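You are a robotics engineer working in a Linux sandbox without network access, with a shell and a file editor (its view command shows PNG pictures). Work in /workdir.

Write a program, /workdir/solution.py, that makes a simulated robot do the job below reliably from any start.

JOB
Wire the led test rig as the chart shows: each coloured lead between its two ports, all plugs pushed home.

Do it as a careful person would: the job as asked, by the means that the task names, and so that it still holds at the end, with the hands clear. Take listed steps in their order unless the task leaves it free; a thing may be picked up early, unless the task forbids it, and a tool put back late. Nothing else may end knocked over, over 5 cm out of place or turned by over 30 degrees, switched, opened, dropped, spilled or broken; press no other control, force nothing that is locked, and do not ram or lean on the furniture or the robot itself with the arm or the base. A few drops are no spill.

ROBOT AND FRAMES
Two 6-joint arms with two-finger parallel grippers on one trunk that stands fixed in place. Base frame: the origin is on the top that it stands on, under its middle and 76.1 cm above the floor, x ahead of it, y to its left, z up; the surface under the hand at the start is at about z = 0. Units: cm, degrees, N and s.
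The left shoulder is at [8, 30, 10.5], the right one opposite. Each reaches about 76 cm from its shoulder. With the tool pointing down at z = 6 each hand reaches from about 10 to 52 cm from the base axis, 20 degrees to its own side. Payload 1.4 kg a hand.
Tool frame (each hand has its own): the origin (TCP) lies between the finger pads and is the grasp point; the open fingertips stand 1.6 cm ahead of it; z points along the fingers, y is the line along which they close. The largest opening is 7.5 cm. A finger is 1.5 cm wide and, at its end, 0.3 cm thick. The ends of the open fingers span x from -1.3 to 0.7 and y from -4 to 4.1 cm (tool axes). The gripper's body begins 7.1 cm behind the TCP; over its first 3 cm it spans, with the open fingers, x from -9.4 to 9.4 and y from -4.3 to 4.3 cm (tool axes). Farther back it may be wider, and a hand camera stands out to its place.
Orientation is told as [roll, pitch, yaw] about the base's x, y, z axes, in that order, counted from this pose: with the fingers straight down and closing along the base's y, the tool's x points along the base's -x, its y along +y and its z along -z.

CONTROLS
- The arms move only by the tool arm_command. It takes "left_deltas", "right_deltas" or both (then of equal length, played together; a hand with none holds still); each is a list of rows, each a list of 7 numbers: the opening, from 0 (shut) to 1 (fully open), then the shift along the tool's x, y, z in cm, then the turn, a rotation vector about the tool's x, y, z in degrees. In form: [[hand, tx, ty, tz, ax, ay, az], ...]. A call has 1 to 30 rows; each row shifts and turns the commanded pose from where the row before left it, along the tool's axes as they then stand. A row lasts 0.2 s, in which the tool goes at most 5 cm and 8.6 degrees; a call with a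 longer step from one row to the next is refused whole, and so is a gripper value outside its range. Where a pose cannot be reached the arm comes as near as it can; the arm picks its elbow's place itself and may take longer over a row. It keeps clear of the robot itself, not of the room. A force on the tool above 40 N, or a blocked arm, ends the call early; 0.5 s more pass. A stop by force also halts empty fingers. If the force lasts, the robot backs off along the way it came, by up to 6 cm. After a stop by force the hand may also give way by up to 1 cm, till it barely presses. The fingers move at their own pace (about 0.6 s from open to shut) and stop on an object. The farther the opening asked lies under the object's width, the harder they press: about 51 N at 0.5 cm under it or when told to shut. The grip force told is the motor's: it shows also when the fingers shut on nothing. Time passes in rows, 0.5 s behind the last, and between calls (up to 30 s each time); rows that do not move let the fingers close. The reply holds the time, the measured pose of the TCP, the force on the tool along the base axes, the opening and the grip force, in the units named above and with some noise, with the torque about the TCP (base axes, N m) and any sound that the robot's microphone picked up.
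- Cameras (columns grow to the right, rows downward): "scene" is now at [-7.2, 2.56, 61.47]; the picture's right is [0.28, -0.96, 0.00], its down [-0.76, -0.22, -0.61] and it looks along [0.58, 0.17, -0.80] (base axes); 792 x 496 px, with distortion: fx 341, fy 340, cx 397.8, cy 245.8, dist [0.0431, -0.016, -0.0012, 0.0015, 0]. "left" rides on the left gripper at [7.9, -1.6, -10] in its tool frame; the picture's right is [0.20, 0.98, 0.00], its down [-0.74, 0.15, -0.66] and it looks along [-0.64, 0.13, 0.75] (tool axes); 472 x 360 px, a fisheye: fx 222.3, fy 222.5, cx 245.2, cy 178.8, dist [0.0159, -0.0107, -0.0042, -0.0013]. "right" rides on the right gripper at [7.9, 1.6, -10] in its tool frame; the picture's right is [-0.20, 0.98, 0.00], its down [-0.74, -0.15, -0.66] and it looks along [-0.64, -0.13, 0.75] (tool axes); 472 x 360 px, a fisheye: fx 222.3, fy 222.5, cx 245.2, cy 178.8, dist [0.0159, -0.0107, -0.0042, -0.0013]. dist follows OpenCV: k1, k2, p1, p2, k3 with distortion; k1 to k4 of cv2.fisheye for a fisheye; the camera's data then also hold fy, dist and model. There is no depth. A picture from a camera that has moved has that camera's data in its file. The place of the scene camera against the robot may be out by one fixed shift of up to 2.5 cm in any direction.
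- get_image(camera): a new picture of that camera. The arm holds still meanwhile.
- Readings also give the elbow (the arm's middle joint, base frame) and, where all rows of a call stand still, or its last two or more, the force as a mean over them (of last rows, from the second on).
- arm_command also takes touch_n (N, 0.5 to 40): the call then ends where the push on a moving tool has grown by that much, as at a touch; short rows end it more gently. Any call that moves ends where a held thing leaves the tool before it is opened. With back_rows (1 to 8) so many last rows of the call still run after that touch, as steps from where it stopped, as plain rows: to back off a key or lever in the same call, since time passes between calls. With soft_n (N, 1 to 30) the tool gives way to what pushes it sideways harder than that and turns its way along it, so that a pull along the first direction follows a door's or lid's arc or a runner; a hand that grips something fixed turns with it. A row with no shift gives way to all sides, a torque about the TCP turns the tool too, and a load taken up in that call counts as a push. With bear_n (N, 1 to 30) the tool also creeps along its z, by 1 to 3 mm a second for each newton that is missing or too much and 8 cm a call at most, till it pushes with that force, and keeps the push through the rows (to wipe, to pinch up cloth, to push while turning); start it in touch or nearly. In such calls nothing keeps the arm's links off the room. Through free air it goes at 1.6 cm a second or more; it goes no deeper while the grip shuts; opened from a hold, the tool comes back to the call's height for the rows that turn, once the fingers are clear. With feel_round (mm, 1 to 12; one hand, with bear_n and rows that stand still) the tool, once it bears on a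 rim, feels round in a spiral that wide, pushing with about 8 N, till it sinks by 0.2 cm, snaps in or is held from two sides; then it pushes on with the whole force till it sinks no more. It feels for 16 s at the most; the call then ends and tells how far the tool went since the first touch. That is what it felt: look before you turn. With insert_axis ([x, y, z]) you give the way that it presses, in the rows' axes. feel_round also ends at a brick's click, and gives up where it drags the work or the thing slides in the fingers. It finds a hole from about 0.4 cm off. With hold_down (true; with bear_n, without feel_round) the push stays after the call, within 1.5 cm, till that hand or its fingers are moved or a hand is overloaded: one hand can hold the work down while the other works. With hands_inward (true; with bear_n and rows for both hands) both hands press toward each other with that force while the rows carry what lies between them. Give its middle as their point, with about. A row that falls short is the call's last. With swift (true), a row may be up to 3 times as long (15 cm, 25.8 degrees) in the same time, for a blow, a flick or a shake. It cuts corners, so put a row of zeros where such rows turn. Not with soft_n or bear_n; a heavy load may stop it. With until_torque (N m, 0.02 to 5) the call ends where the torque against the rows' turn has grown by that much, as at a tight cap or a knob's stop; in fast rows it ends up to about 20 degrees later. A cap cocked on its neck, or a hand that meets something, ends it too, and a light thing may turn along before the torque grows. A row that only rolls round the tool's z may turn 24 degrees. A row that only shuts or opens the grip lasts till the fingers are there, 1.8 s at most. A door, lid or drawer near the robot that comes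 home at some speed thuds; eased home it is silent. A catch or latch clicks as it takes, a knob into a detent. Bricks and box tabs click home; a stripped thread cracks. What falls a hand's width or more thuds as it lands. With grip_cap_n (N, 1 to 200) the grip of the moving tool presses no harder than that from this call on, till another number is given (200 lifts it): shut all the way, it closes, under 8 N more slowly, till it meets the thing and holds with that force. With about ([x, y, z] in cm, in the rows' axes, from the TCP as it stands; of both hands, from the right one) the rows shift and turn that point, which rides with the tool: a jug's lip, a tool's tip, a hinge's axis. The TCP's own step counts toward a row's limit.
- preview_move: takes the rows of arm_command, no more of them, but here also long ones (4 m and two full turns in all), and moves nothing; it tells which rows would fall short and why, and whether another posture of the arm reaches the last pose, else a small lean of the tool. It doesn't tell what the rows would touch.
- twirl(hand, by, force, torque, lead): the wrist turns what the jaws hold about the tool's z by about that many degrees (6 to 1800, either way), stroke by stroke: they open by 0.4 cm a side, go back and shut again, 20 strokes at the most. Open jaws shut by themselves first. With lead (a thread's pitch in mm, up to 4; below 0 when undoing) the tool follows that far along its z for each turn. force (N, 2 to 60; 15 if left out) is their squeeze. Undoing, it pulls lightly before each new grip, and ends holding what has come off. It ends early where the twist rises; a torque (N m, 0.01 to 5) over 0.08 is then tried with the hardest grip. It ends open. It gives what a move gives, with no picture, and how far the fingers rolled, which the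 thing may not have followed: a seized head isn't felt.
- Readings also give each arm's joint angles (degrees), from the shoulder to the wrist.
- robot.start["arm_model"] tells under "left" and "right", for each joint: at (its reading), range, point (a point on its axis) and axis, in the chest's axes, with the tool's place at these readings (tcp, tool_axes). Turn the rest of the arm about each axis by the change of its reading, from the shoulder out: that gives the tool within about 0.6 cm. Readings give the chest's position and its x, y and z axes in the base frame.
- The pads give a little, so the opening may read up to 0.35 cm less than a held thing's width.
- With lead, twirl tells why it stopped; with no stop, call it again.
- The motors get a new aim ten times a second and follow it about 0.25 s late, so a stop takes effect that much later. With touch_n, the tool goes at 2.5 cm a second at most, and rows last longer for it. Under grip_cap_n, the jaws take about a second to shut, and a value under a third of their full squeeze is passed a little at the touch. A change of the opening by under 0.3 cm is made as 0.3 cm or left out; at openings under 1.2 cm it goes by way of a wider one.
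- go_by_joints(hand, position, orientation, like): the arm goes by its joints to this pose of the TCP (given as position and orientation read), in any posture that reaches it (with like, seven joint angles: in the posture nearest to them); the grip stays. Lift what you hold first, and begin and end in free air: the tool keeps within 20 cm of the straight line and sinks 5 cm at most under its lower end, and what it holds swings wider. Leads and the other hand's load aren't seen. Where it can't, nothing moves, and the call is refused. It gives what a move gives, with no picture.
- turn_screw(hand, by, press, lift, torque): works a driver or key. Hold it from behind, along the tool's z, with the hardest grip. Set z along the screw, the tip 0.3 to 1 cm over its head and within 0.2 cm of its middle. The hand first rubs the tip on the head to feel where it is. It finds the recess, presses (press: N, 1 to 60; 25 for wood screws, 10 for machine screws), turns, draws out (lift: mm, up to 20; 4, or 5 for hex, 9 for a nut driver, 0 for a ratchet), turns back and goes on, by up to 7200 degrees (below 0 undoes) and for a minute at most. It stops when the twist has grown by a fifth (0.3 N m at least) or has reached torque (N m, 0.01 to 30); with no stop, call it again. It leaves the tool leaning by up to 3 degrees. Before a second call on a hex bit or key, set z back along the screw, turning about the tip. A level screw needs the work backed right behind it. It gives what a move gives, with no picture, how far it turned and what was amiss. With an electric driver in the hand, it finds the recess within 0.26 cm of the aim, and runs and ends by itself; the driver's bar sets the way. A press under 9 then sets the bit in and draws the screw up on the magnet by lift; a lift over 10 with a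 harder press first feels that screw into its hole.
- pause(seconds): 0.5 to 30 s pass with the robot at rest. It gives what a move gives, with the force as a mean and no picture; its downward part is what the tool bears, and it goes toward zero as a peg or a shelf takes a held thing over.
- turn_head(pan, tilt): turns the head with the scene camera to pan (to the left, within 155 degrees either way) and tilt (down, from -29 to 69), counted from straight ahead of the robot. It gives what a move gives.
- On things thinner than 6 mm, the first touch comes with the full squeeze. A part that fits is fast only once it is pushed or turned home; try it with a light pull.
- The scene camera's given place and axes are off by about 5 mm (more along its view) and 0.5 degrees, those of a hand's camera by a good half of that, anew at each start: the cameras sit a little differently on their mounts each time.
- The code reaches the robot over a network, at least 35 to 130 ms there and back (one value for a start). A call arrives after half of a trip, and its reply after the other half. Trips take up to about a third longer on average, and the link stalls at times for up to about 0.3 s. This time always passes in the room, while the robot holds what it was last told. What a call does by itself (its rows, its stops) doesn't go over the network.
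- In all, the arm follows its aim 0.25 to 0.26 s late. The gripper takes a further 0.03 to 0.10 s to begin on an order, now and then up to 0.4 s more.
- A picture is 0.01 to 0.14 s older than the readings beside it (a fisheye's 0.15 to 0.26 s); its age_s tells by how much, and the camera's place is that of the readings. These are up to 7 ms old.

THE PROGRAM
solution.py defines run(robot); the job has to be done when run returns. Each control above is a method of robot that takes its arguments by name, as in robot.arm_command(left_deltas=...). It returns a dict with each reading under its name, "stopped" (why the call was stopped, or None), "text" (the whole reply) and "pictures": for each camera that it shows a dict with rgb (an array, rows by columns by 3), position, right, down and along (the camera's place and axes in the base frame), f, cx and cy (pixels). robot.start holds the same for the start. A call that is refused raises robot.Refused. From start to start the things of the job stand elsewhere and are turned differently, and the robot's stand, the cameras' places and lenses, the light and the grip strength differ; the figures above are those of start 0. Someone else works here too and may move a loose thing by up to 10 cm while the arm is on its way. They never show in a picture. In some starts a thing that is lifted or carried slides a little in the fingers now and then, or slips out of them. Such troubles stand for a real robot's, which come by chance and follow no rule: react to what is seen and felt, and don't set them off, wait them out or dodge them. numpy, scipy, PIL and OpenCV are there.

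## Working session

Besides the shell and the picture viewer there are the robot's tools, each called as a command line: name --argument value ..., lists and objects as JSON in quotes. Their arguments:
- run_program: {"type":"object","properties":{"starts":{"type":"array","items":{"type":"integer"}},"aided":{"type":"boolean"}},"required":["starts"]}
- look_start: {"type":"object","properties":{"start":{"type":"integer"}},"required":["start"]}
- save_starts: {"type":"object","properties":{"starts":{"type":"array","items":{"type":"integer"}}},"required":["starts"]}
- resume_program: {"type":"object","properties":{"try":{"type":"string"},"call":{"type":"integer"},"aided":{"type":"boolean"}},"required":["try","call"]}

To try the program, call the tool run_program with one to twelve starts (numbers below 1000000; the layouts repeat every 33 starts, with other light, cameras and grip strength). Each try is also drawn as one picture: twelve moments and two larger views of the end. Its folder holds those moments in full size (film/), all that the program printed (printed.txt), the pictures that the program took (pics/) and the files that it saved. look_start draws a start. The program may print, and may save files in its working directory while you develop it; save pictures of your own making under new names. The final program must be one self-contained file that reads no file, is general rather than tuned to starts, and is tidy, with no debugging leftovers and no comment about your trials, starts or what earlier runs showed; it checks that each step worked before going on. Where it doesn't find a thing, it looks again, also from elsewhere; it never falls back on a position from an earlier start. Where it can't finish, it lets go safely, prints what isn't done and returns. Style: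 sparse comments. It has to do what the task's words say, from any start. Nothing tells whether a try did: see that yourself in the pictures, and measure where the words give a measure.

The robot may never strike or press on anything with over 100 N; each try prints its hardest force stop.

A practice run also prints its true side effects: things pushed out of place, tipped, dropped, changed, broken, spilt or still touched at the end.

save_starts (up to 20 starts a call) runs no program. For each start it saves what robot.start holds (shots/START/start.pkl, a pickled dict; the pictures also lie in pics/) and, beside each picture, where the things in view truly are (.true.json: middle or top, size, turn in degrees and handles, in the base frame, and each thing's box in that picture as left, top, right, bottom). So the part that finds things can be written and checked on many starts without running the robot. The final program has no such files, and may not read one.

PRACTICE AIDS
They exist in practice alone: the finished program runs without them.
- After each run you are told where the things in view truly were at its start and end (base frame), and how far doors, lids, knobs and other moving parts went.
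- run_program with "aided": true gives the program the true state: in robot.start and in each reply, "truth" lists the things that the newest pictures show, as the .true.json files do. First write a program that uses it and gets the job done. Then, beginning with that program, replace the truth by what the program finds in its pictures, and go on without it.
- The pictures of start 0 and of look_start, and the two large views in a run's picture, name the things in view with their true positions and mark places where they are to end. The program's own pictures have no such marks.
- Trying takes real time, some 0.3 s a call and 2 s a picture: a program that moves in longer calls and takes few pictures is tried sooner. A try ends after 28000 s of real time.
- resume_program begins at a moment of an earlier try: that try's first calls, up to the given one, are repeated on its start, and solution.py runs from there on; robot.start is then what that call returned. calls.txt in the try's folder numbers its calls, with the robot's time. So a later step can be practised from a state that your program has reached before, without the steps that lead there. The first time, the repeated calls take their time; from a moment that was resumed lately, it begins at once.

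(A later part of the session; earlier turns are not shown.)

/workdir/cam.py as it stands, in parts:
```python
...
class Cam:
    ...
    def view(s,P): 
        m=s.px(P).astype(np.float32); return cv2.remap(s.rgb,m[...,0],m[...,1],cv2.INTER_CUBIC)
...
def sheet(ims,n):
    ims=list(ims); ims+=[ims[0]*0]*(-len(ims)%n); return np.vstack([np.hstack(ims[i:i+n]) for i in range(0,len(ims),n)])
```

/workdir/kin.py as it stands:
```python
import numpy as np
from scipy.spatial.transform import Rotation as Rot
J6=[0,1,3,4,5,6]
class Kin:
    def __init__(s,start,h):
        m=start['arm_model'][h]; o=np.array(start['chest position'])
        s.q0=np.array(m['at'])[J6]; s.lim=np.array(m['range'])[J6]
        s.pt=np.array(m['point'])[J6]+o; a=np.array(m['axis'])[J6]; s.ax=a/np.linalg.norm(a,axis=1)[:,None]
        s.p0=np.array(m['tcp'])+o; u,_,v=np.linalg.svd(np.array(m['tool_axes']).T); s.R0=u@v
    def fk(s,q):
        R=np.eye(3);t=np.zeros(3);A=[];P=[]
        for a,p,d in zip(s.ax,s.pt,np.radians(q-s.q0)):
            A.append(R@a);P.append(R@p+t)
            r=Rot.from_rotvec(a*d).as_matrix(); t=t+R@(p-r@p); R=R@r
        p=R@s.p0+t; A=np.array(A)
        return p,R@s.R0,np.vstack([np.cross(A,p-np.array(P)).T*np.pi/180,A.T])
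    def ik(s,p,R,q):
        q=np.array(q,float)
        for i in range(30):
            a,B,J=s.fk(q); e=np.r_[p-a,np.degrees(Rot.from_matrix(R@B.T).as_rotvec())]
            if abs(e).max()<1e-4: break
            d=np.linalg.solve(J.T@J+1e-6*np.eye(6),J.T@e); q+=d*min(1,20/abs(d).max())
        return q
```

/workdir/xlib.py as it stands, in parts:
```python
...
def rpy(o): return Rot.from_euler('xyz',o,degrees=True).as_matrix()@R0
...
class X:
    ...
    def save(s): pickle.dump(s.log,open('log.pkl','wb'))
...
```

run_program --starts '[0,1,2]' --aided true

```text
start 0: the program ran to its end; ended at 69 s after 77 calls; force stops 0; side effects: none; picture: runs/009_start0/film.png
truly, at the start (base frame, cm): black test lead middle [26.9, 41.1, 0.3]; black test plug middle [37.4, 39.5, 0.6], turned -111.0 degrees; black test plug middle [35.8, 35.2, 0.6], turned -111.0 degrees; red test lead middle [22.6, 32.8, 0.3]; red test plug middle [32.8, 29.9, 0.6], turned -119.0 degrees; red test plug middle [30.5, 25.9, 0.6], turned -119.0 degrees; orange test lead middle [25.4, 22.3, 0.3]; orange test plug middle [35.8, 20.0, 0.6], turned -116.0 degrees; orange test plug middle [33.8, 15.8, 0.6], turned -116.0 degrees; blue test lead middle [27.4, 13.3, 0.3]; blue test plug middle [37.5, 10.1, 0.6], turned -120.0 degrees; blue test plug middle [35.2, 6.1, 0.6], turned -120.0 degrees; yellow test lead middle [23.3, 3.3, 0.3]; yellow test plug middle [33.5, 0.6, 0.6], turned -117.0 degrees; yellow test plug middle [31.4, -3.5, 0.6], turned -117.0 degrees; green test lead middle [30.1, -7.0, 0.3]
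truly, at the end (base frame, cm): black test lead middle [26.9, 41.1, 0.3]; black test plug middle [37.4, 39.5, 0.6], turned -111.0 degrees; black test plug middle [35.8, 35.2, 0.6], turned -111.0 degrees; red test lead middle [22.6, 32.8, 0.3]; red test plug middle [32.8, 29.9, 0.6], turned -119.0 degrees; red test plug middle [30.5, 25.9, 0.6], turned -119.0 degrees; orange test lead middle [25.4, 22.3, 0.3]; orange test plug middle [35.8, 20.0, 0.6], turned -116.0 degrees; orange test plug middle [33.8, 15.8, 0.6], turned -116.0 degrees; blue test lead middle [27.4, 13.3, 0.3]; blue test plug middle [37.5, 10.1, 0.6], turned -120.0 degrees; blue test plug middle [35.2, 6.1, 0.6], turned -120.0 degrees; yellow test lead middle [23.3, 3.3, 0.3]; yellow test plug middle [33.5, 0.6, 0.6], turned -117.0 degrees; yellow test plug middle [31.4, -3.5, 0.6], turned -117.0 degrees; green test lead middle [30.1, -7.0, 0.3]
go t 1.8 cmd [32. 20. 12.] [  0. -40.   0.] got [31.31, 19.98, 11.51] [0.3, -36.8, -2.4] F [1.8, -1.0, 0.6] w 7.51 0.0 None []
go t 3.6 cmd [ 32. -22.  12.] [  0. -40.   0.] got [31.4, -21.76, 11.87] [0.1, -37.1, 1.9] F [1.4, 0.2, 2.2] w 7.51 0.0 None []
abs t 4.6 cmd [32. 14.  9.] [  0. -40.   0.] got [31.34, 14.13, 9.04] [0.5, -38.1, -2.6] F [0.2, 1.3, 1.3] w 7.51 0.1 None []
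   >> []
abs t 5.5 cmd [ 32. -24.   9.] [  0. -40.   0.] got [31.48, -24.28, 8.65] [-1.0, -37.5, -0.6] F [2.1, 2.2, 1.5] w 7.51 0.0 None []
real 72.99300122261047 69.1

start 1: the program ran to its end; ended at 65 s after 77 calls; force stops 0; side effects: none; picture: runs/009_start1/film.png
truly, at the start (base frame, cm): black test lead middle [21.4, 34.1, 0.3]; black test plug middle [31.6, 31.3, 0.6], turned -118.0 degrees; black test plug middle [29.5, 27.2, 0.6], turned -118.0 degrees; red test lead middle [22.9, 13.1, 0.3]; red test plug middle [31.6, 19.3, 0.6], turned -67.0 degrees; red test plug middle [33.4, 15.0, 0.6], turned -67.0 degrees; orange test lead middle [27.6, 7.3, 0.3]; orange test plug middle [37.9, 9.5, 0.6], turned -91.0 degrees; orange test plug middle [37.9, 4.9, 0.6], turned -91.0 degrees; blue test lead middle [23.0, -5.6, 0.3]; blue test plug middle [32.3, -0.4, 0.6], turned -72.0 degrees; blue test plug middle [33.3, -4.4, 0.6], turned -73.0 degrees; yellow test lead middle [26.2, -10.8, 0.4]; yellow test plug middle [36.6, -9.4, 0.6], turned -96.0 degrees; yellow test plug middle [36.3, -14.0, 0.6], turned -96.0 degrees; green test lead middle [27.1, -25.0, 0.3]
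truly, at the end (base frame, cm): black test lead middle [21.4, 34.1, 0.3]; black test plug middle [31.6, 31.3, 0.6], turned -118.0 degrees; black test plug middle [29.5, 27.2, 0.6], turned -118.0 degrees; red test lead middle [22.9, 13.1, 0.3]; red test plug middle [31.6, 19.3, 0.6], turned -67.0 degrees; red test plug middle [33.4, 15.0, 0.6], turned -67.0 degrees; orange test lead middle [27.6, 7.3, 0.3]; orange test plug middle [37.9, 9.5, 0.6], turned -91.0 degrees; orange test plug middle [37.9, 4.9, 0.6], turned -91.0 degrees; blue test lead middle [23.0, -5.6, 0.3]; blue test plug middle [32.3, -0.4, 0.6], turned -72.0 degrees; blue test plug middle [33.3, -4.4, 0.6], turned -73.0 degrees; yellow test lead middle [26.2, -10.8, 0.4]; yellow test plug middle [36.6, -9.4, 0.6], turned -96.0 degrees; yellow test plug middle [36.3, -14.0, 0.6], turned -96.0 degrees; green test lead middle [27.1, -25.0, 0.3]
go t 1.8 cmd [32. 20. 12.] [  0. -40.   0.] got [31.28, 19.83, 11.8] [0.3, -37.0, -2.5] F [1.8, -0.7, 2.4] w 7.51 0.1 None []
go t 3.5 cmd [ 32. -22.  12.] [  0. -40.   0.] got [31.37, -21.94, 11.88] [-0.2, -37.2, 2.3] F [2.0, 1.1, 2.7] w 7.51 0.1 None []
abs t 4.4 cmd [32. 14.  9.] [  0. -40.   0.] got [31.36, 14.05, 9.15] [0.6, -38.2, -2.7] F [-0.1, 0.2, 1.6] w 7.51 0.0 None []
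   >> []
abs t 5.3 cmd [ 32. -24.   9.] [  0. -40.   0.] got [31.53, -24.18, 8.78] [-1.3, -38.0, -0.4] F [1.6, 2.7, 1.7] w 7.51 0.0 None []
real 71.44019865989685 65.0

start 2: the program ran to its end; ended at 65 s after 77 calls; force stops 0; side effects: none; picture: runs/009_start2/film.png
truly, at the start (base frame, cm): black test lead middle [16.4, 42.4, 0.3]; black test plug middle [26.1, 38.2, 0.6], turned -126.0 degrees; black test plug middle [23.4, 34.5, 0.6], turned -126.0 degrees; red test lead middle [25.6, 34.1, 0.3]; red test plug middle [36.2, 33.9, 0.6], turned -104.0 degrees; red test plug middle [35.1, 29.5, 0.6], turned -104.0 degrees; orange test lead middle [25.9, 17.2, 0.3]; orange test plug middle [35.6, 21.5, 0.6], turned -79.0 degrees; orange test plug middle [36.5, 16.9, 0.6], turned -79.0 degrees; blue test lead middle [26.1, 6.9, 0.3]; blue test plug middle [36.1, 10.3, 0.6], turned -84.0 degrees; blue test plug middle [36.6, 5.7, 0.6], turned -84.0 degrees; yellow test lead middle [23.5, -2.3, 0.3]; yellow test plug middle [33.9, -0.6, 0.6], turned -94.0 degrees; yellow test plug middle [33.6, -5.2, 0.6], turned -94.0 degrees; green test lead middle [26.7, -18.6, 0.3]
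truly, at the end (base frame, cm): black test lead middle [16.4, 42.4, 0.3]; black test plug middle [26.1, 38.2, 0.6], turned -126.0 degrees; black test plug middle [23.4, 34.5, 0.6], turned -126.0 degrees; red test lead middle [25.6, 34.1, 0.3]; red test plug middle [36.2, 33.9, 0.6], turned -104.0 degrees; red test plug middle [35.1, 29.5, 0.6], turned -104.0 degrees; orange test lead middle [25.9, 17.2, 0.3]; orange test plug middle [35.6, 21.5, 0.6], turned -79.0 degrees; orange test plug middle [36.5, 16.9, 0.6], turned -79.0 degrees; blue test lead middle [26.1, 6.9, 0.3]; blue test plug middle [36.1, 10.3, 0.6], turned -84.0 degrees; blue test plug middle [36.6, 5.7, 0.6], turned -84.0 degrees; yellow test lead middle [23.5, -2.3, 0.3]; yellow test plug middle [33.9, -0.6, 0.6], turned -94.0 degrees; yellow test plug middle [33.6, -5.2, 0.6], turned -94.0 degrees; green test lead middle [26.7, -18.6, 0.3]
go t 1.8 cmd [32. 20. 12.] [  0. -40.   0.] got [31.47, 19.96, 11.82] [-0.3, -37.1, -2.2] F [2.6, -0.5, 2.6] w 7.49 0.1 None []
go t 3.5 cmd [ 32. -22.  12.] [  0. -40.   0.] got [31.25, -21.88, 11.8] [0.2, -37.4, 2.2] F [1.6, -1.1, 1.9] w 7.49 0.1 None []
abs t 4.4 cmd [32. 14.  9.] [  0. -40.   0.] got [31.34, 14.01, 9.08] [0.1, -38.0, -2.5] F [0.4, 0.1, 0.9] w 7.49 0.0 None []
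   >> []
abs t 5.3 cmd [ 32. -24.   9.] [  0. -40.   0.] got [31.48, -24.36, 8.63] [-1.3, -37.7, -0.8] F [2.4, 1.9, 0.9] w 7.49 0.1 None []
real 71.17434501647949 64.8
```

```bash
cd /workdir; ls -la --time-style=full-iso runs/ | tail -4; tail -qn1 runs/*_start[012]/printed.txt | tail -3; python3 -c "import matplotlib" 
```

```text
drwxr-xr-x  4 agent agent 4096 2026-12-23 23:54:31.877934381 +0000 008_start0
drwxr-xr-x  4 agent agent 4096 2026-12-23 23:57:16.905941341 +0000 009_start0
drwxr-xr-x  4 agent agent 4096 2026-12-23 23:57:19.805941464 +0000 009_start1
drwxr-xr-x  4 agent agent 4096 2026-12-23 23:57:19.333941444 +0000 009_start2
real 72.99300122261047 69.1
real 71.44019865989685 65.0
real 71.17434501647949 64.8Traceback (most recent call last):
  File "<string>", line 1, in <module>
    import matplotlib
ModuleNotFoundError: No module named 'matplotlib'
```

```bash
cd /workdir; cat > a6.py <<'E'
from kin import *; from xlib import *; from cam import *
np.set_printoptions(precision=2,suppress=True,linewidth=200)
rows=[];sg=np.array([1,-1,-1,1,1,1.])
for s in (0,1,2):
  st=pickle.load(open(f'shots/{s}/start.pkl','rb')); L=pickle.load(open(f'runs/009_start{s}/log.pkl','rb'))
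  for h in ('left','right'):
    K=Kin(st,h); D=[];T=[]
    for t,r,c in L:
        if t not in('ramp','off','dith'): continue
        q=np.array(r[h+'_joint angles'])[J6]; qi=K.ik(np.array(r[h+'_position']),rpy(r[h+'_orientation']),q); qc=K.ik(*c[h],q); D.append((qc,qi)); T.append(t)
        J=K.fk(q)[2]; D[-1]+=(J.T@np.r_[np.array(r[h+'_ft_force'])*180/np.pi/100,r[h+'_ft_torque']],)
    D=np.array(D); q0=D[0,0].copy(); ims=[]
    print(s,h,'K',np.array([np.polyfit(np.radians(D[:,0,j]-D[:,1,j]),D[:,2,j],1)[0] for j in range(6)]))
    for i in range(len(T)):
        if T[i]=='dith': print('   dith',(D[i,1]-q0)*sg)
    for j in range(6):
        im=np.full((170,280,3),255,np.uint8)
        for k in(-2,-1,0,1,2): cv2.line(im,(0,85-k*30),(280,85-k*30),(220,220,220))
        for w,col in((0,(0,0,255)),(1,(255,0,0))):
            cv2.polylines(im,[np.c_[np.arange(len(D))*4,85-30*sg[j]*(D[:,w,j]-q0[j])].astype(np.int32)],False,col)
        ims.append(im)
    rows.append(np.hstack(ims))
save('a',np.vstack(rows))
E
python3 a6.py
```

```text
0 left K [-30.88 -29.61 -35.16   2.72   2.42  -3.72]
   dith [-0.11  0.55  0.27  0.71  0.4   0.41]
   dith [ 0.06 -0.62 -0.89 -0.7  -0.52 -0.32]
   dith [ 0.    0.34 -0.11  0.46  0.3   0.4 ]
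   dith [ 0.02 -0.48 -0.57 -0.79 -0.36 -0.33]
0 right K [-30.54 -29.92 -37.38   6.32   6.67  -5.36]
   dith [-0.13  0.17  0.28  0.58  0.52  0.31]
   dith [-0.09 -0.42 -0.58 -0.54 -0.7  -0.36]
   dith [ 0.23  0.26 -0.15  0.53  0.42  0.33]
   dith [ 0.06  0.16 -0.66 -0.35 -0.24  0.16]
1 left K [-33.74 -35.79 -37.33   5.85   0.54  -3.23]
   dith [0.03 0.6  0.3  0.73 0.67 0.48]
   dith [-0.07 -0.72 -0.82 -0.58 -0.66 -0.43]
   dith [-0.2   0.23  0.1   0.53  0.44  0.16]
   dith [-0.21 -0.41 -0.83 -0.67 -0.67 -0.47]
1 right K [-26.52 -30.79 -39.8   10.33   6.8   -5.94]
   dith [0.05 0.16 0.36 0.65 0.54 0.45]
   dith [-0.42 -0.17 -1.32 -0.97 -0.9  -0.69]
   dith [-0.04  0.14  0.31  0.65  0.37  0.16]
   dith [-0.3   0.23 -1.   -0.55 -0.82 -0.49]
2 left K [-26.74 -31.02 -32.89   2.06   0.18  -3.  ]
   dith [0.07 0.35 0.35 0.52 0.67 0.36]
   dith [ 0.14 -0.58 -0.84 -0.39 -0.76 -0.09]
   dith [-0.23  0.4  -0.27  0.39  0.54  0.09]
   dith [ 0.   -0.28 -0.58 -0.19 -0.71 -0.03]
2 right K [-29.94 -28.63 -36.65   9.09   5.19  -5.06]
   dith [ 0.17 -0.08  0.66  0.89  0.81  0.73]
   dith [-0.38 -0.29 -1.03 -1.02 -0.92 -0.69]
   dith [ 0.03  0.08 -0.35  0.19  0.55  0.5 ]
   dith [ 0.15 -0.01 -0.59 -0.55 -0.62 -0.33]
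```

View /workdir/v/a.png

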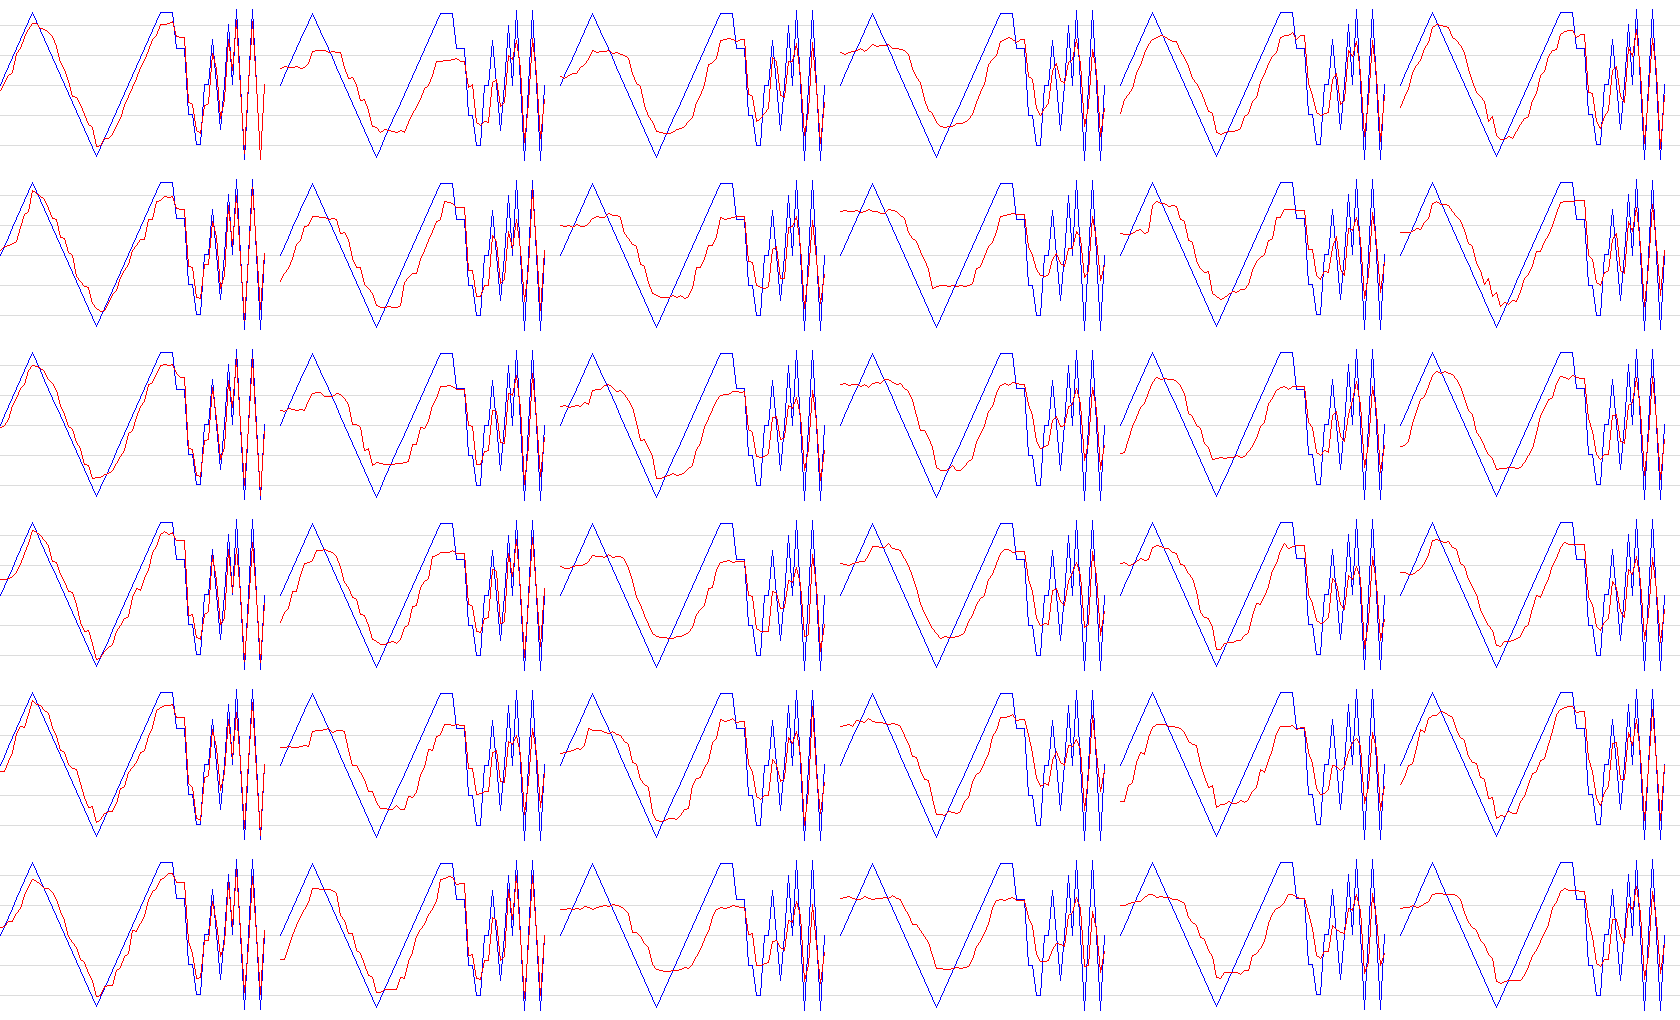

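```bash
cd /workdir
cat > t1.py <<'E'
from cam import *
PY=32.1-np.array([0,4.2,10.8,15,21.6,25.8,30,34.2,40.8,45,49.2,53.4,60,64.2]); RED=np.array([1,0,1,0,1,0,1,0,1,1,0,0,1,0])
ims=[]
for s in range(33):
    c=Cam(pickle.load(open(f'shots/{s}/start.pkl','rb'))['pictures']['scene'])
    X,Y=np.meshgrid(np.arange(30,62,.2),np.arange(-55,55,.2),indexing='ij')
    v=c.view(np.dstack([X,Y,0*X+4])); L=np.log(v.astype(np.float32)+8)
    dog=lambda a: cv2.GaussianBlur(a,(0,0),2)-cv2.GaussianBlur(a,(0,0),5)
    dark=np.clip(-dog(L[...,1]),-.3,.3); red=np.clip(dog(L[...,0]-L[...,1]),-.25,.25)
    best=(-9,)
    for yaw in np.radians(np.arange(-15,15.1,.5)):
        S=0
        for y,r in zip(PY,RED):
            M=np.float32([[1,0,y*np.cos(yaw)/.2],[0,1,-y*np.sin(yaw)/.2]])
            S=S+cv2.warpAffine(dark+(2*red if r else -np.abs(red)),M,X.shape[::-1],flags=cv2.WARP_INVERSE_MAP|1)
        i=np.unravel_index(S.argmax(),S.shape)
        if S[i]>best[0]: best=(S[i],X[i],Y[i],yaw)
    print(s,np.round([best[0],best[1],best[2],np.degrees(best[3])],1))
    _,x0,y0,a=best
    Yr,Z=np.meshgrid(np.arange(38,-38,-.1),np.arange(10,-1,-.1))
    im=c.view(np.dstack([x0-Yr*np.sin(a),y0+Yr*np.cos(a),Z]))
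    for y in PY: cv2.circle(im,(int((38-y)*10),60),1,(0,255,0),-1)
    ims.append(im)
save('a',sheet(ims[:20],2))
E
python3 t1.py | paste - - -
```

```text
0 [ 5.1 44.6  8.  -0.5]	1 [ 6.5 44.8 -1.6  0.5]	2 [ 5.9 42.8  9.8  0. ]
3 [ 5.9 42.2  4.6 -0.5]	4 [ 5.7 43.8 -5.8  0. ]	5 [ 6.7 44.  -5.6  0. ]
6 [ 5.1 43.6  8.6  0. ]	7 [ 6.4 44.2 -5.2  0. ]	8 [ 6.2 45.4  4.   0. ]
9 [ 4.6 44.4  3.4  0.5]	10 [ 6.  43.6 -0.2  0. ]	11 [ 6.1 42.4 -0.4 -0.5]
12 [ 6.  44.4  3.8  0. ]	13 [ 6.1 42.4  3.4  0. ]	14 [ 5.8 43.  -6.   0. ]
15 [ 6.6 43.2  2.8 -0.5]	16 [ 6.2 44.8 -4.2 -1. ]	17 [ 6.  44.4  2.6 -0.5]
18 [ 4.5 42.6  2.8 -0.5]	19 [ 6.3 44.6 -7.8  0.5]	20 [ 6.6 44.2  4.2  0.5]
21 [ 6.4 45.4 -6.6  0. ]	22 [ 6.5 45.8  9.8  0. ]	23 [ 6.3 40.   7.4 -0.5]
24 [ 6.4 43.6  2.8  0.5]	25 [ 6.5 45.4 -6.4 -1. ]	26 [ 6.  42.8  4.4  0.5]
27 [ 5.9 42.8 -4.8  0. ]	28 [ 6.  42.8 -0.2  0. ]	29 [ 6.2 43.6  2.8  0. ]
30 [ 4.6 42.4 -2.   0. ]	31 [ 6.3 43.8 -7.6  1. ]	32 [ 6.2 43.8  9.6 -0.5]
```

View /workdir/v/a.png

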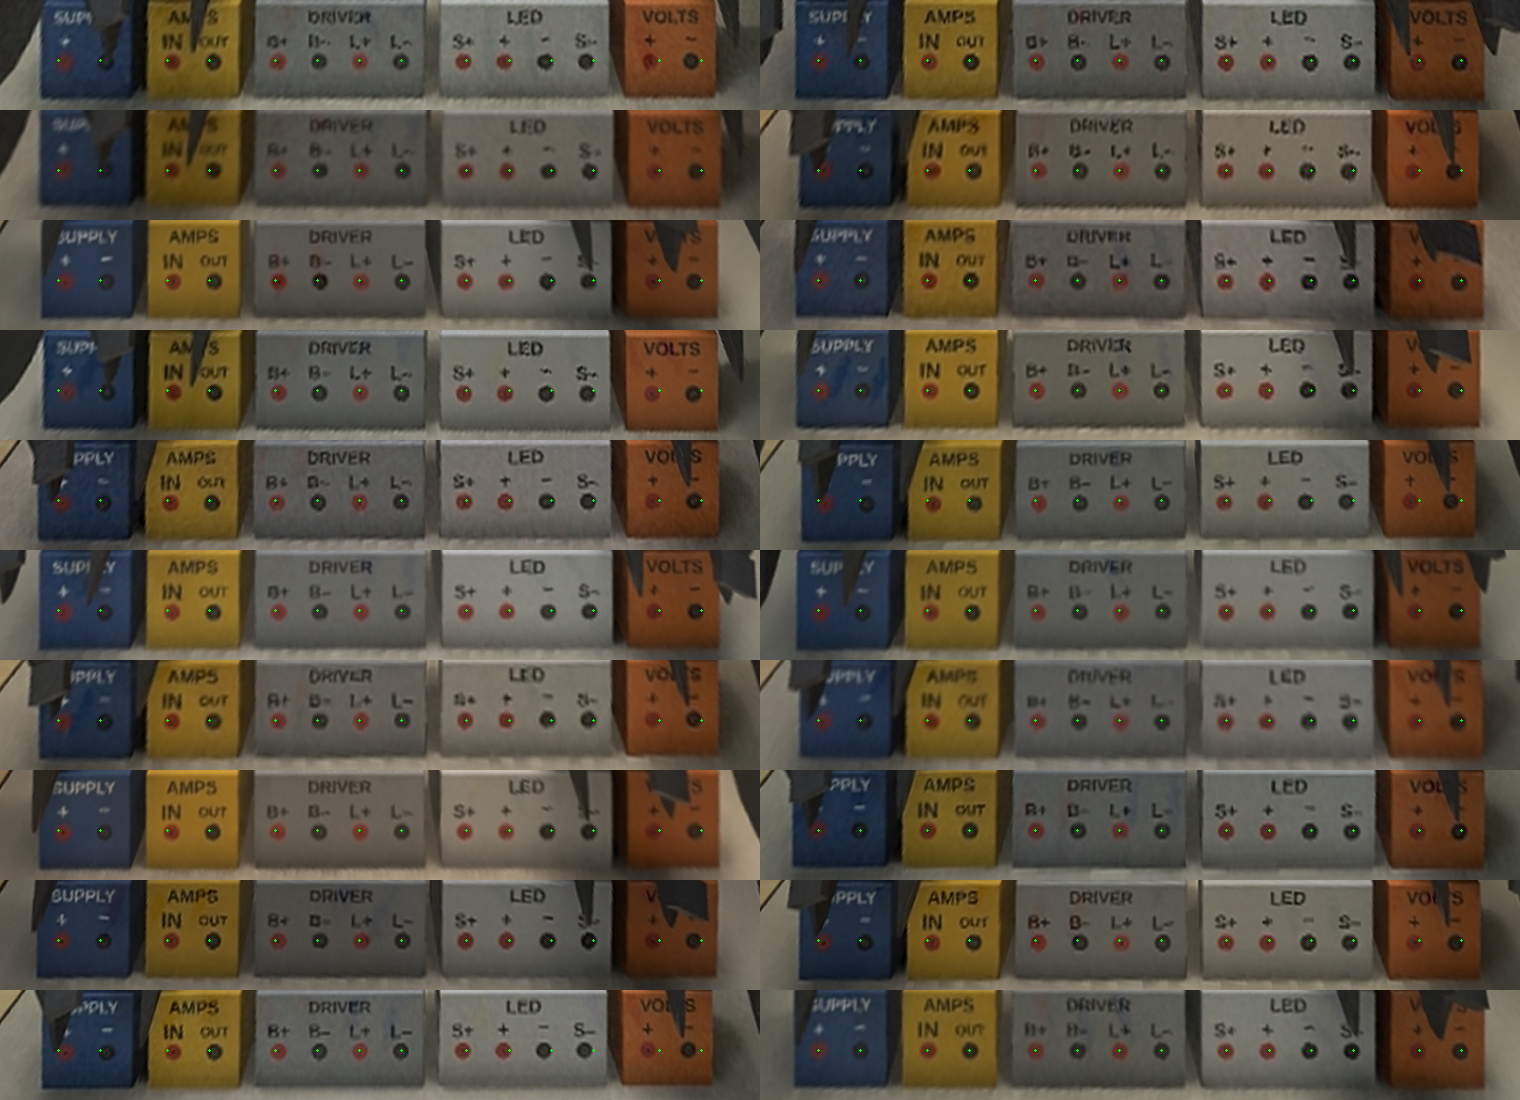

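```bash
cd /workdir; mkdir -p src
cat > src/00_head.py <<'E'
"""Wires the LED test rig: every lead between the two ports that the chart gives for its colour.

Lengths are in cm and angles in degrees. The rig frame has its origin on the table, under the middle
of the row of ports; x points into the boxes, y to the left and z up.
"""
import copy
import itertools

import cv2
import numpy as np
from scipy.optimize import least_squares
from scipy.spatial.transform import Rotation

PORT_Y = 31.5 - np.array([0, 4.1, 10.5, 14.6, 21.0, 25.1, 29.2, 33.3, 39.7, 43.8, 47.9, 52.0, 58.4, 62.5]) - 0.25
PORT_RED = np.array([1, 0, 1, 0, 1, 0, 1, 0, 1, 1, 0, 0, 1, 0], bool)
PORT_Z = 3.9
RING = 0.8
BOX_HEIGHT = 9.5
DOWN = np.diag([-1.0, 1.0, -1.0])


def frame(position, rotation=np.eye(3)):
    T = np.eye(4)
    T[:3, :3], T[:3, 3] = rotation, position
    return T


def turn(vector):
    return Rotation.from_rotvec(vector, degrees=True).as_matrix()


def turn_of(rotation):
    return Rotation.from_matrix(rotation).as_rotvec(degrees=True)


def tool_frame(position, tilt, heading=0.0):
    """The fingers point down, tilted forward by tilt, with the camera behind them."""
    return frame(position, turn([0, 0, heading]) @ turn([0, -tilt, 0]) @ DOWN)


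def inv(T):
    return np.linalg.inv(T)


def apply(T, points):
    return np.asarray(points, float) @ T[:3, :3].T + T[:3, 3]


def nudged(T, step):
    """T shifted by step[:3] and turned about its own origin by step[3:], in the outer axes."""
    return frame(T[:3, 3] + step[:3], turn(step[3:]) @ T[:3, :3])


def gap(A, B):
    """The step that takes frame A to frame B."""
    return np.r_[B[:3, 3] - A[:3, 3], turn_of(B[:3, :3] @ A[:3, :3].T)]


def unit(v):
    return v / np.linalg.norm(v, axis=-1, keepdims=True)


def upright(columns):
    u, _, vt = np.linalg.svd(np.array(columns, float).T)
    return u @ vt


def blur(image, sigma):
    return cv2.GaussianBlur(image, (0, 0), sigma)


class Camera:
    """A picture with its lens and its pose T."""

    def __init__(self, picture):
        self.rgb = np.asarray(picture["rgb"], np.float32)
        self.T = frame(picture["position"], upright([picture[k] for k in ("right", "down", "along")]))
        self.f = np.array([picture["f"], picture["fy"]])
        self.c = np.array([picture["cx"], picture["cy"]])
        self.k = np.array(picture["dist"], float)
        self.fisheye = picture["model"] == "fisheye"

    def at(self, T):
        other = copy.copy(self)
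        other.T = T
        return other

    def pixels(self, points):
        q, k = (np.asarray(points, float) - self.T[:3, 3]) @ self.T[:3, :3], self.k
        if self.fisheye:
            r = np.hypot(q[..., 0], q[..., 1]) + 1e-9
            a = np.minimum(np.arctan2(r, q[..., 2]), 1.4)
            s = a * a
            flat = q[..., :2] * (a * (1 + s * (k[0] + s * (k[1] + s * (k[2] + s * k[3])))) / r)[..., None]
        else:
            x, y = q[..., 0] / q[..., 2], q[..., 1] / q[..., 2]
            s = np.minimum(x * x + y * y, 3.0)
            g = 1 + s * (k[0] + s * (k[1] + s * k[4]))
            flat = np.stack([x * g + 2 * k[2] * x * y + k[3] * (s + 2 * x * x),
                             y * g + k[2] * (s + 2 * y * y) + 2 * k[3] * x * y], -1)
        return flat * self.f + self.c

    def read(self, pixels, image=None):
        """The picture, or another image of its size, at these pixels."""
        p = np.asarray(pixels, np.float32)
        grid = p if p.ndim == 3 else p.reshape(1, -1, 2)
        out = cv2.remap(self.rgb if image is None else image, grid[..., 0], grid[..., 1], cv2.INTER_LINEAR)
        return out.reshape(p.shape[:-1] + out.shape[2:])

    def sample(self, points, image=None):
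        return self.read(self.pixels(points), image)


E
cat > src/10_arm.py <<'E'
class Arm:
    """One arm, steered in joint space so that each joint's friction can be made up for."""

    JOINTS = [0, 1, 3, 4, 5, 6]
    FRICTION = np.array([0.35, 0.9, 0.85, 1.0, 0.7, 0.6])
    JITTER = 0.15

    def __init__(self, robot, side):
        self.robot, self.side = robot, side
        self.sign = 1 if side == "left" else -1
        model, chest = robot.start["arm_model"][side], np.array(robot.start["chest position"])
        self.zero, self.limits, points, axes = (np.array(model[k])[self.JOINTS] for k in ("at", "range", "point", "axis"))
        self.points, self.axes = points + chest, unit(axes)
        self.home = frame(model["tcp"] + chest, upright(model["tool_axes"]))
        self.lag = np.array([-self.FRICTION, self.FRICTION])
        self.take(robot.start)
        self.aim = self.q.copy()
        self.opening = 0.0 if self.squeeze > 5 else min(self.width, 7.5)
        self.stopped = None

    def take(self, reply):
        rotation = Rotation.from_euler("xyz", reply[self.side + "_orientation"], degrees=True).as_matrix()
        self.q = self.solve(frame(reply[self.side + "_position"], rotation @ DOWN),
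                            np.array(reply[self.side + "_joint angles"])[self.JOINTS])
        self.width, self.squeeze = reply[self.side + "_grip_width"], reply[self.side + "_grasp_force"]
        self.force = np.array(reply[self.side + "_ft_force"])

    def forward(self, q):
        """The tool's frame and its Jacobian, in cm and degrees per degree."""
        R, t, axes, points = np.eye(3), np.zeros(3), [], []
        for axis, point, r in zip(self.axes, self.points, turn(self.axes * (q - self.zero)[:, None])):
            axes.append(R @ axis)
            points.append(R @ point + t)
            t, R = t + R @ (point - r @ point), R @ r
        T = frame(t, R) @ self.home
        return T, np.vstack([np.radians(np.cross(axes, T[:3, 3] - points)).T, np.transpose(axes)])

    def solve(self, T, seed):
        q = np.array(seed, float)
        for _ in range(40):
            now, J = self.forward(q)
            error = gap(now, T)
            if np.abs(error).max() < 1e-3:
                break
            step = np.linalg.solve(J.T @ J + 1e-5 * np.eye(6), J.T @ error)
            q += step * min(1, 20 / np.abs(step).max())
        return q

    def margin(self, T):
        """How many degrees the joints have left at this pose; below zero it is out of reach."""
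        q = self.solve(T, self.zero)
        if np.abs(gap(self.forward(q)[0], T)).max() > 0.05:
            return -90.0
        return min((q - self.limits[:, 0]).min(), (self.limits[:, 1] - q).min())

    @property
    def pose(self):
        return self.forward(self.q)[0]

    def rows(self, aims):
        rows, last = [], self.forward(self.aim)[0]
        for aim in aims:
            aim = np.clip(aim, self.limits[:, 0] + 0.5, self.limits[:, 1] - 0.5)
            step = gap(last, self.forward(aim)[0])
            parts = int(max(np.linalg.norm(step[:3]) / 4.6, np.linalg.norm(step[3:]) / 8.0)) + 1
            for q in np.linspace(self.aim, aim, parts + 1)[1:]:
                T = self.forward(q)[0]
                step = inv(last) @ T
                rows.append([float(v) for v in (self.opening / 7.5, *step[:3, 3], *turn_of(step[:3, :3]))])
                last = T
            self.aim = aim
        return rows

    def play(self, aims):
        rows = self.rows(aims)
        self.stopped = None
        for first in range(0, len(rows), 30):
            reply = self.robot.arm_command(**{self.side + "_deltas": rows[first:first + 30]})
            self.take(reply)
            if reply["stopped"] or "out of reach" in reply["text"]:
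                self.stopped = reply["stopped"] or "out of reach"
                self.aim = self.q.copy()
                break

    def lead(self, direction):
        """How far the aim has to lie from each joint for it to move in this direction, or to rest."""
        return self.lag.mean(0) + np.clip(direction, -1, 1) * (self.lag[1] - self.lag[0]) / 2

    def learn(self, direction):
        for j in np.flatnonzero(np.abs(direction) >= 1):
            way = int(direction[j] > 0)
            seen = np.clip(self.aim[j] - self.q[j], *np.sort(np.sign(direction[j]) * (self.FRICTION[j] + np.array([-0.7, 0.9]))))
            self.lag[way, j] += 0.5 * (seen - self.lag[way, j])

    def line(self, poses, pace):
        """Joint angles along straight lines through the poses, pace cm a row."""
        path, last = [self.q], self.pose
        for T in poses:
            step = gap(last, T)
            n = int(max(np.linalg.norm(step[:3]) / pace, np.linalg.norm(step[3:]) / 6.0)) + 1
            for i in range(1, n + 1):
                path.append(self.solve(nudged(last, step * i / n), path[-1]))
            last = T
        return np.array(path)

    def move(self, *poses, pace=3.5, rest=1):
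        path = self.line(poses, pace)
        way, aims = np.zeros(6), []
        for step, q in zip(np.diff(path, axis=0), path[1:]):
            way = np.clip(way + step / 0.15, -1, 1)
            aims.append(q + self.lead(way))
        self.play(aims + aims[-1:] * rest)

    def trim(self, target, point, scale):
        """One small correction toward the target, by those joints that gain more than they jitter.

        point is what matters, in the tool's frame; scale holds the errors that count alike."""
        now, J = self.forward(self.q)
        lever = now[:3, :3] @ point
        J = np.vstack([J[:3] + np.radians(np.cross(J[3:].T, lever)).T, J[3:]]) / scale[:, None]
        error = gap(now @ frame(point), target @ frame(point)) / scale
        best = (error @ error, np.zeros(6))
        for used in itertools.product([0, 1], repeat=6):
            A = J * used
            step = np.linalg.solve(A.T @ A + 0.05 * np.eye(6), A.T @ error)
            cost = np.sum((error - A @ step) ** 2) + 0.05 * step @ step + 0.5 * self.JITTER ** 2 * np.sum(A * A)
            if cost < best[0] or not best[1].any():
                best = (cost, step)
        way = np.sign(best[1].round(3))
        self.play([self.q + best[1] + self.lead(way)] * 2)
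        self.learn(way)

    def miss(self, target, point, scale):
        return np.abs(gap(self.pose @ frame(point), target @ frame(point)) / scale).max()

    def settle(self, target, point, scale, tries=4):
        for _ in range(tries):
            if self.miss(target, point, scale) < 1:
                break
            self.trim(target, point, scale)

    def grip(self, opening):
        self.opening = opening
        self.play([self.aim] * 2)


E
cat > src/20_rig.py <<'E'
def find_rig(camera):
    """The rig's frame from the scene picture, by the pattern of its ports, and how clear that was."""
    cell = 0.2
    x, y = np.meshgrid(np.arange(30, 60, cell), np.arange(-55, 55, cell), indexing="ij")
    light = np.log(camera.sample(np.dstack([x, y, 0 * x + PORT_Z])) + 8)
    spots = blur(light, 2) - blur(light, 5)
    dark, red = np.clip(-spots[..., 1], -0.3, 0.3), np.clip(spots[..., 0] - spots[..., 1], -0.25, 0.25)
    best = (-np.inf, None)
    for yaw in np.arange(-12, 12.1, 0.5):
        score = 0
        for offset, is_red in zip(np.outer(PORT_Y, turn([0, 0, yaw])[:2, 1]) / cell, PORT_RED):
            shift = np.float32([[1, 0, offset[1]], [0, 1, offset[0]]])
            score = score + cv2.warpAffine(dark + (2 * red if is_red else -np.abs(red)), shift, x.shape[::-1],
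                                           flags=cv2.WARP_INVERSE_MAP | cv2.INTER_LINEAR)
        i = np.unravel_index(score.argmax(), score.shape)
        if score[i] > best[0]:
            best = (score[i], frame([x[i], y[i], 0], turn([0, 0, yaw])))
    return best[1], best[0]


E
cat > dbg.py <<'E'
import pickle, time
np.set_printoptions(precision=2, suppress=True, linewidth=200)
class Spy:
    def __init__(s, robot): s.r=robot; s.start=robot.start; s.Refused=robot.Refused; s.log=[]; s.n=0; s.last=dict(robot.start); s.tag=''
    def __getattr__(s, name):
        f=getattr(s.r,name)
        def g(**kw):
            r=f(**kw); s.n+=1; s.last.update(r)
            s.log.append(dict(n=s.n,name=name,kw=kw,tag=s.tag,r={k:v for k,v in r.items() if k!='text' or r.get('stopped')}))
            return r
        return g
    def save(s): pickle.dump((s.start,s.log),open('log.pkl','wb'))
E
cat > e7.py <<'E'
def run(robot):
    robot=Spy(robot); A=[Arm(robot,s) for s in('left','right')]
    for a in A: a.move(tool_frame([34,a.sign*30,14],15), tool_frame([27,a.sign*36,18],40))
    robot.turn_head(pan=0,tilt=50)
    rig,sc=find_rig(Camera(robot.get_image(camera='scene')['pictures']['scene'])); print(rig[:3,3],sc)
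    S=np.array([.2,.07,.07,1.5,1.5,1.5]); pt=np.array([-2.3,0,3.3])
    for a in A:
        for tag,p,t,hd,g in [('survey',[-8,25,12],60,0,7.5),('survey',[-8,6,12],60,0,7.5),('top',[-12,6,13],20,0,7.5),('top',[-12,24,13],20,0,7.5),('top2',[-12,24,8],30,20,3),('top2',[-12,10,8],30,-20,3),('near',[-5,PORT_Y[5],5.6],40,0,1.2),('near',[-5,PORT_Y[2],5.6],40,0,1.2),('near',[-5,PORT_Y[0],5.6],40,0,1.2)]:
            T=rig@tool_frame([p[0],a.sign*p[1],p[2]],t,hd); a.opening=g; m=a.margin(T)
            a.move(T); errs=[]
            for i in range(5):
                e=gap(a.pose@frame(pt),T@frame(pt)); errs.append(e[:3].round(2))
                if tag!='near' or a.miss(T,pt,S)<1 or i==4: break
                a.trim(T,pt,S)
            print(a.side,tag,round(m),a.stopped,*errs,e[3:])
            robot.tag=tag; robot.get_image(camera=a.side); robot.tag=''
        a.opening=7.5; a.move(tool_frame([27,a.sign*36,18],40)); print(a.lag)
    robot.save()
E
cat src/*.py dbg.py e7.py > solution.py
```

```text
(no output)
```

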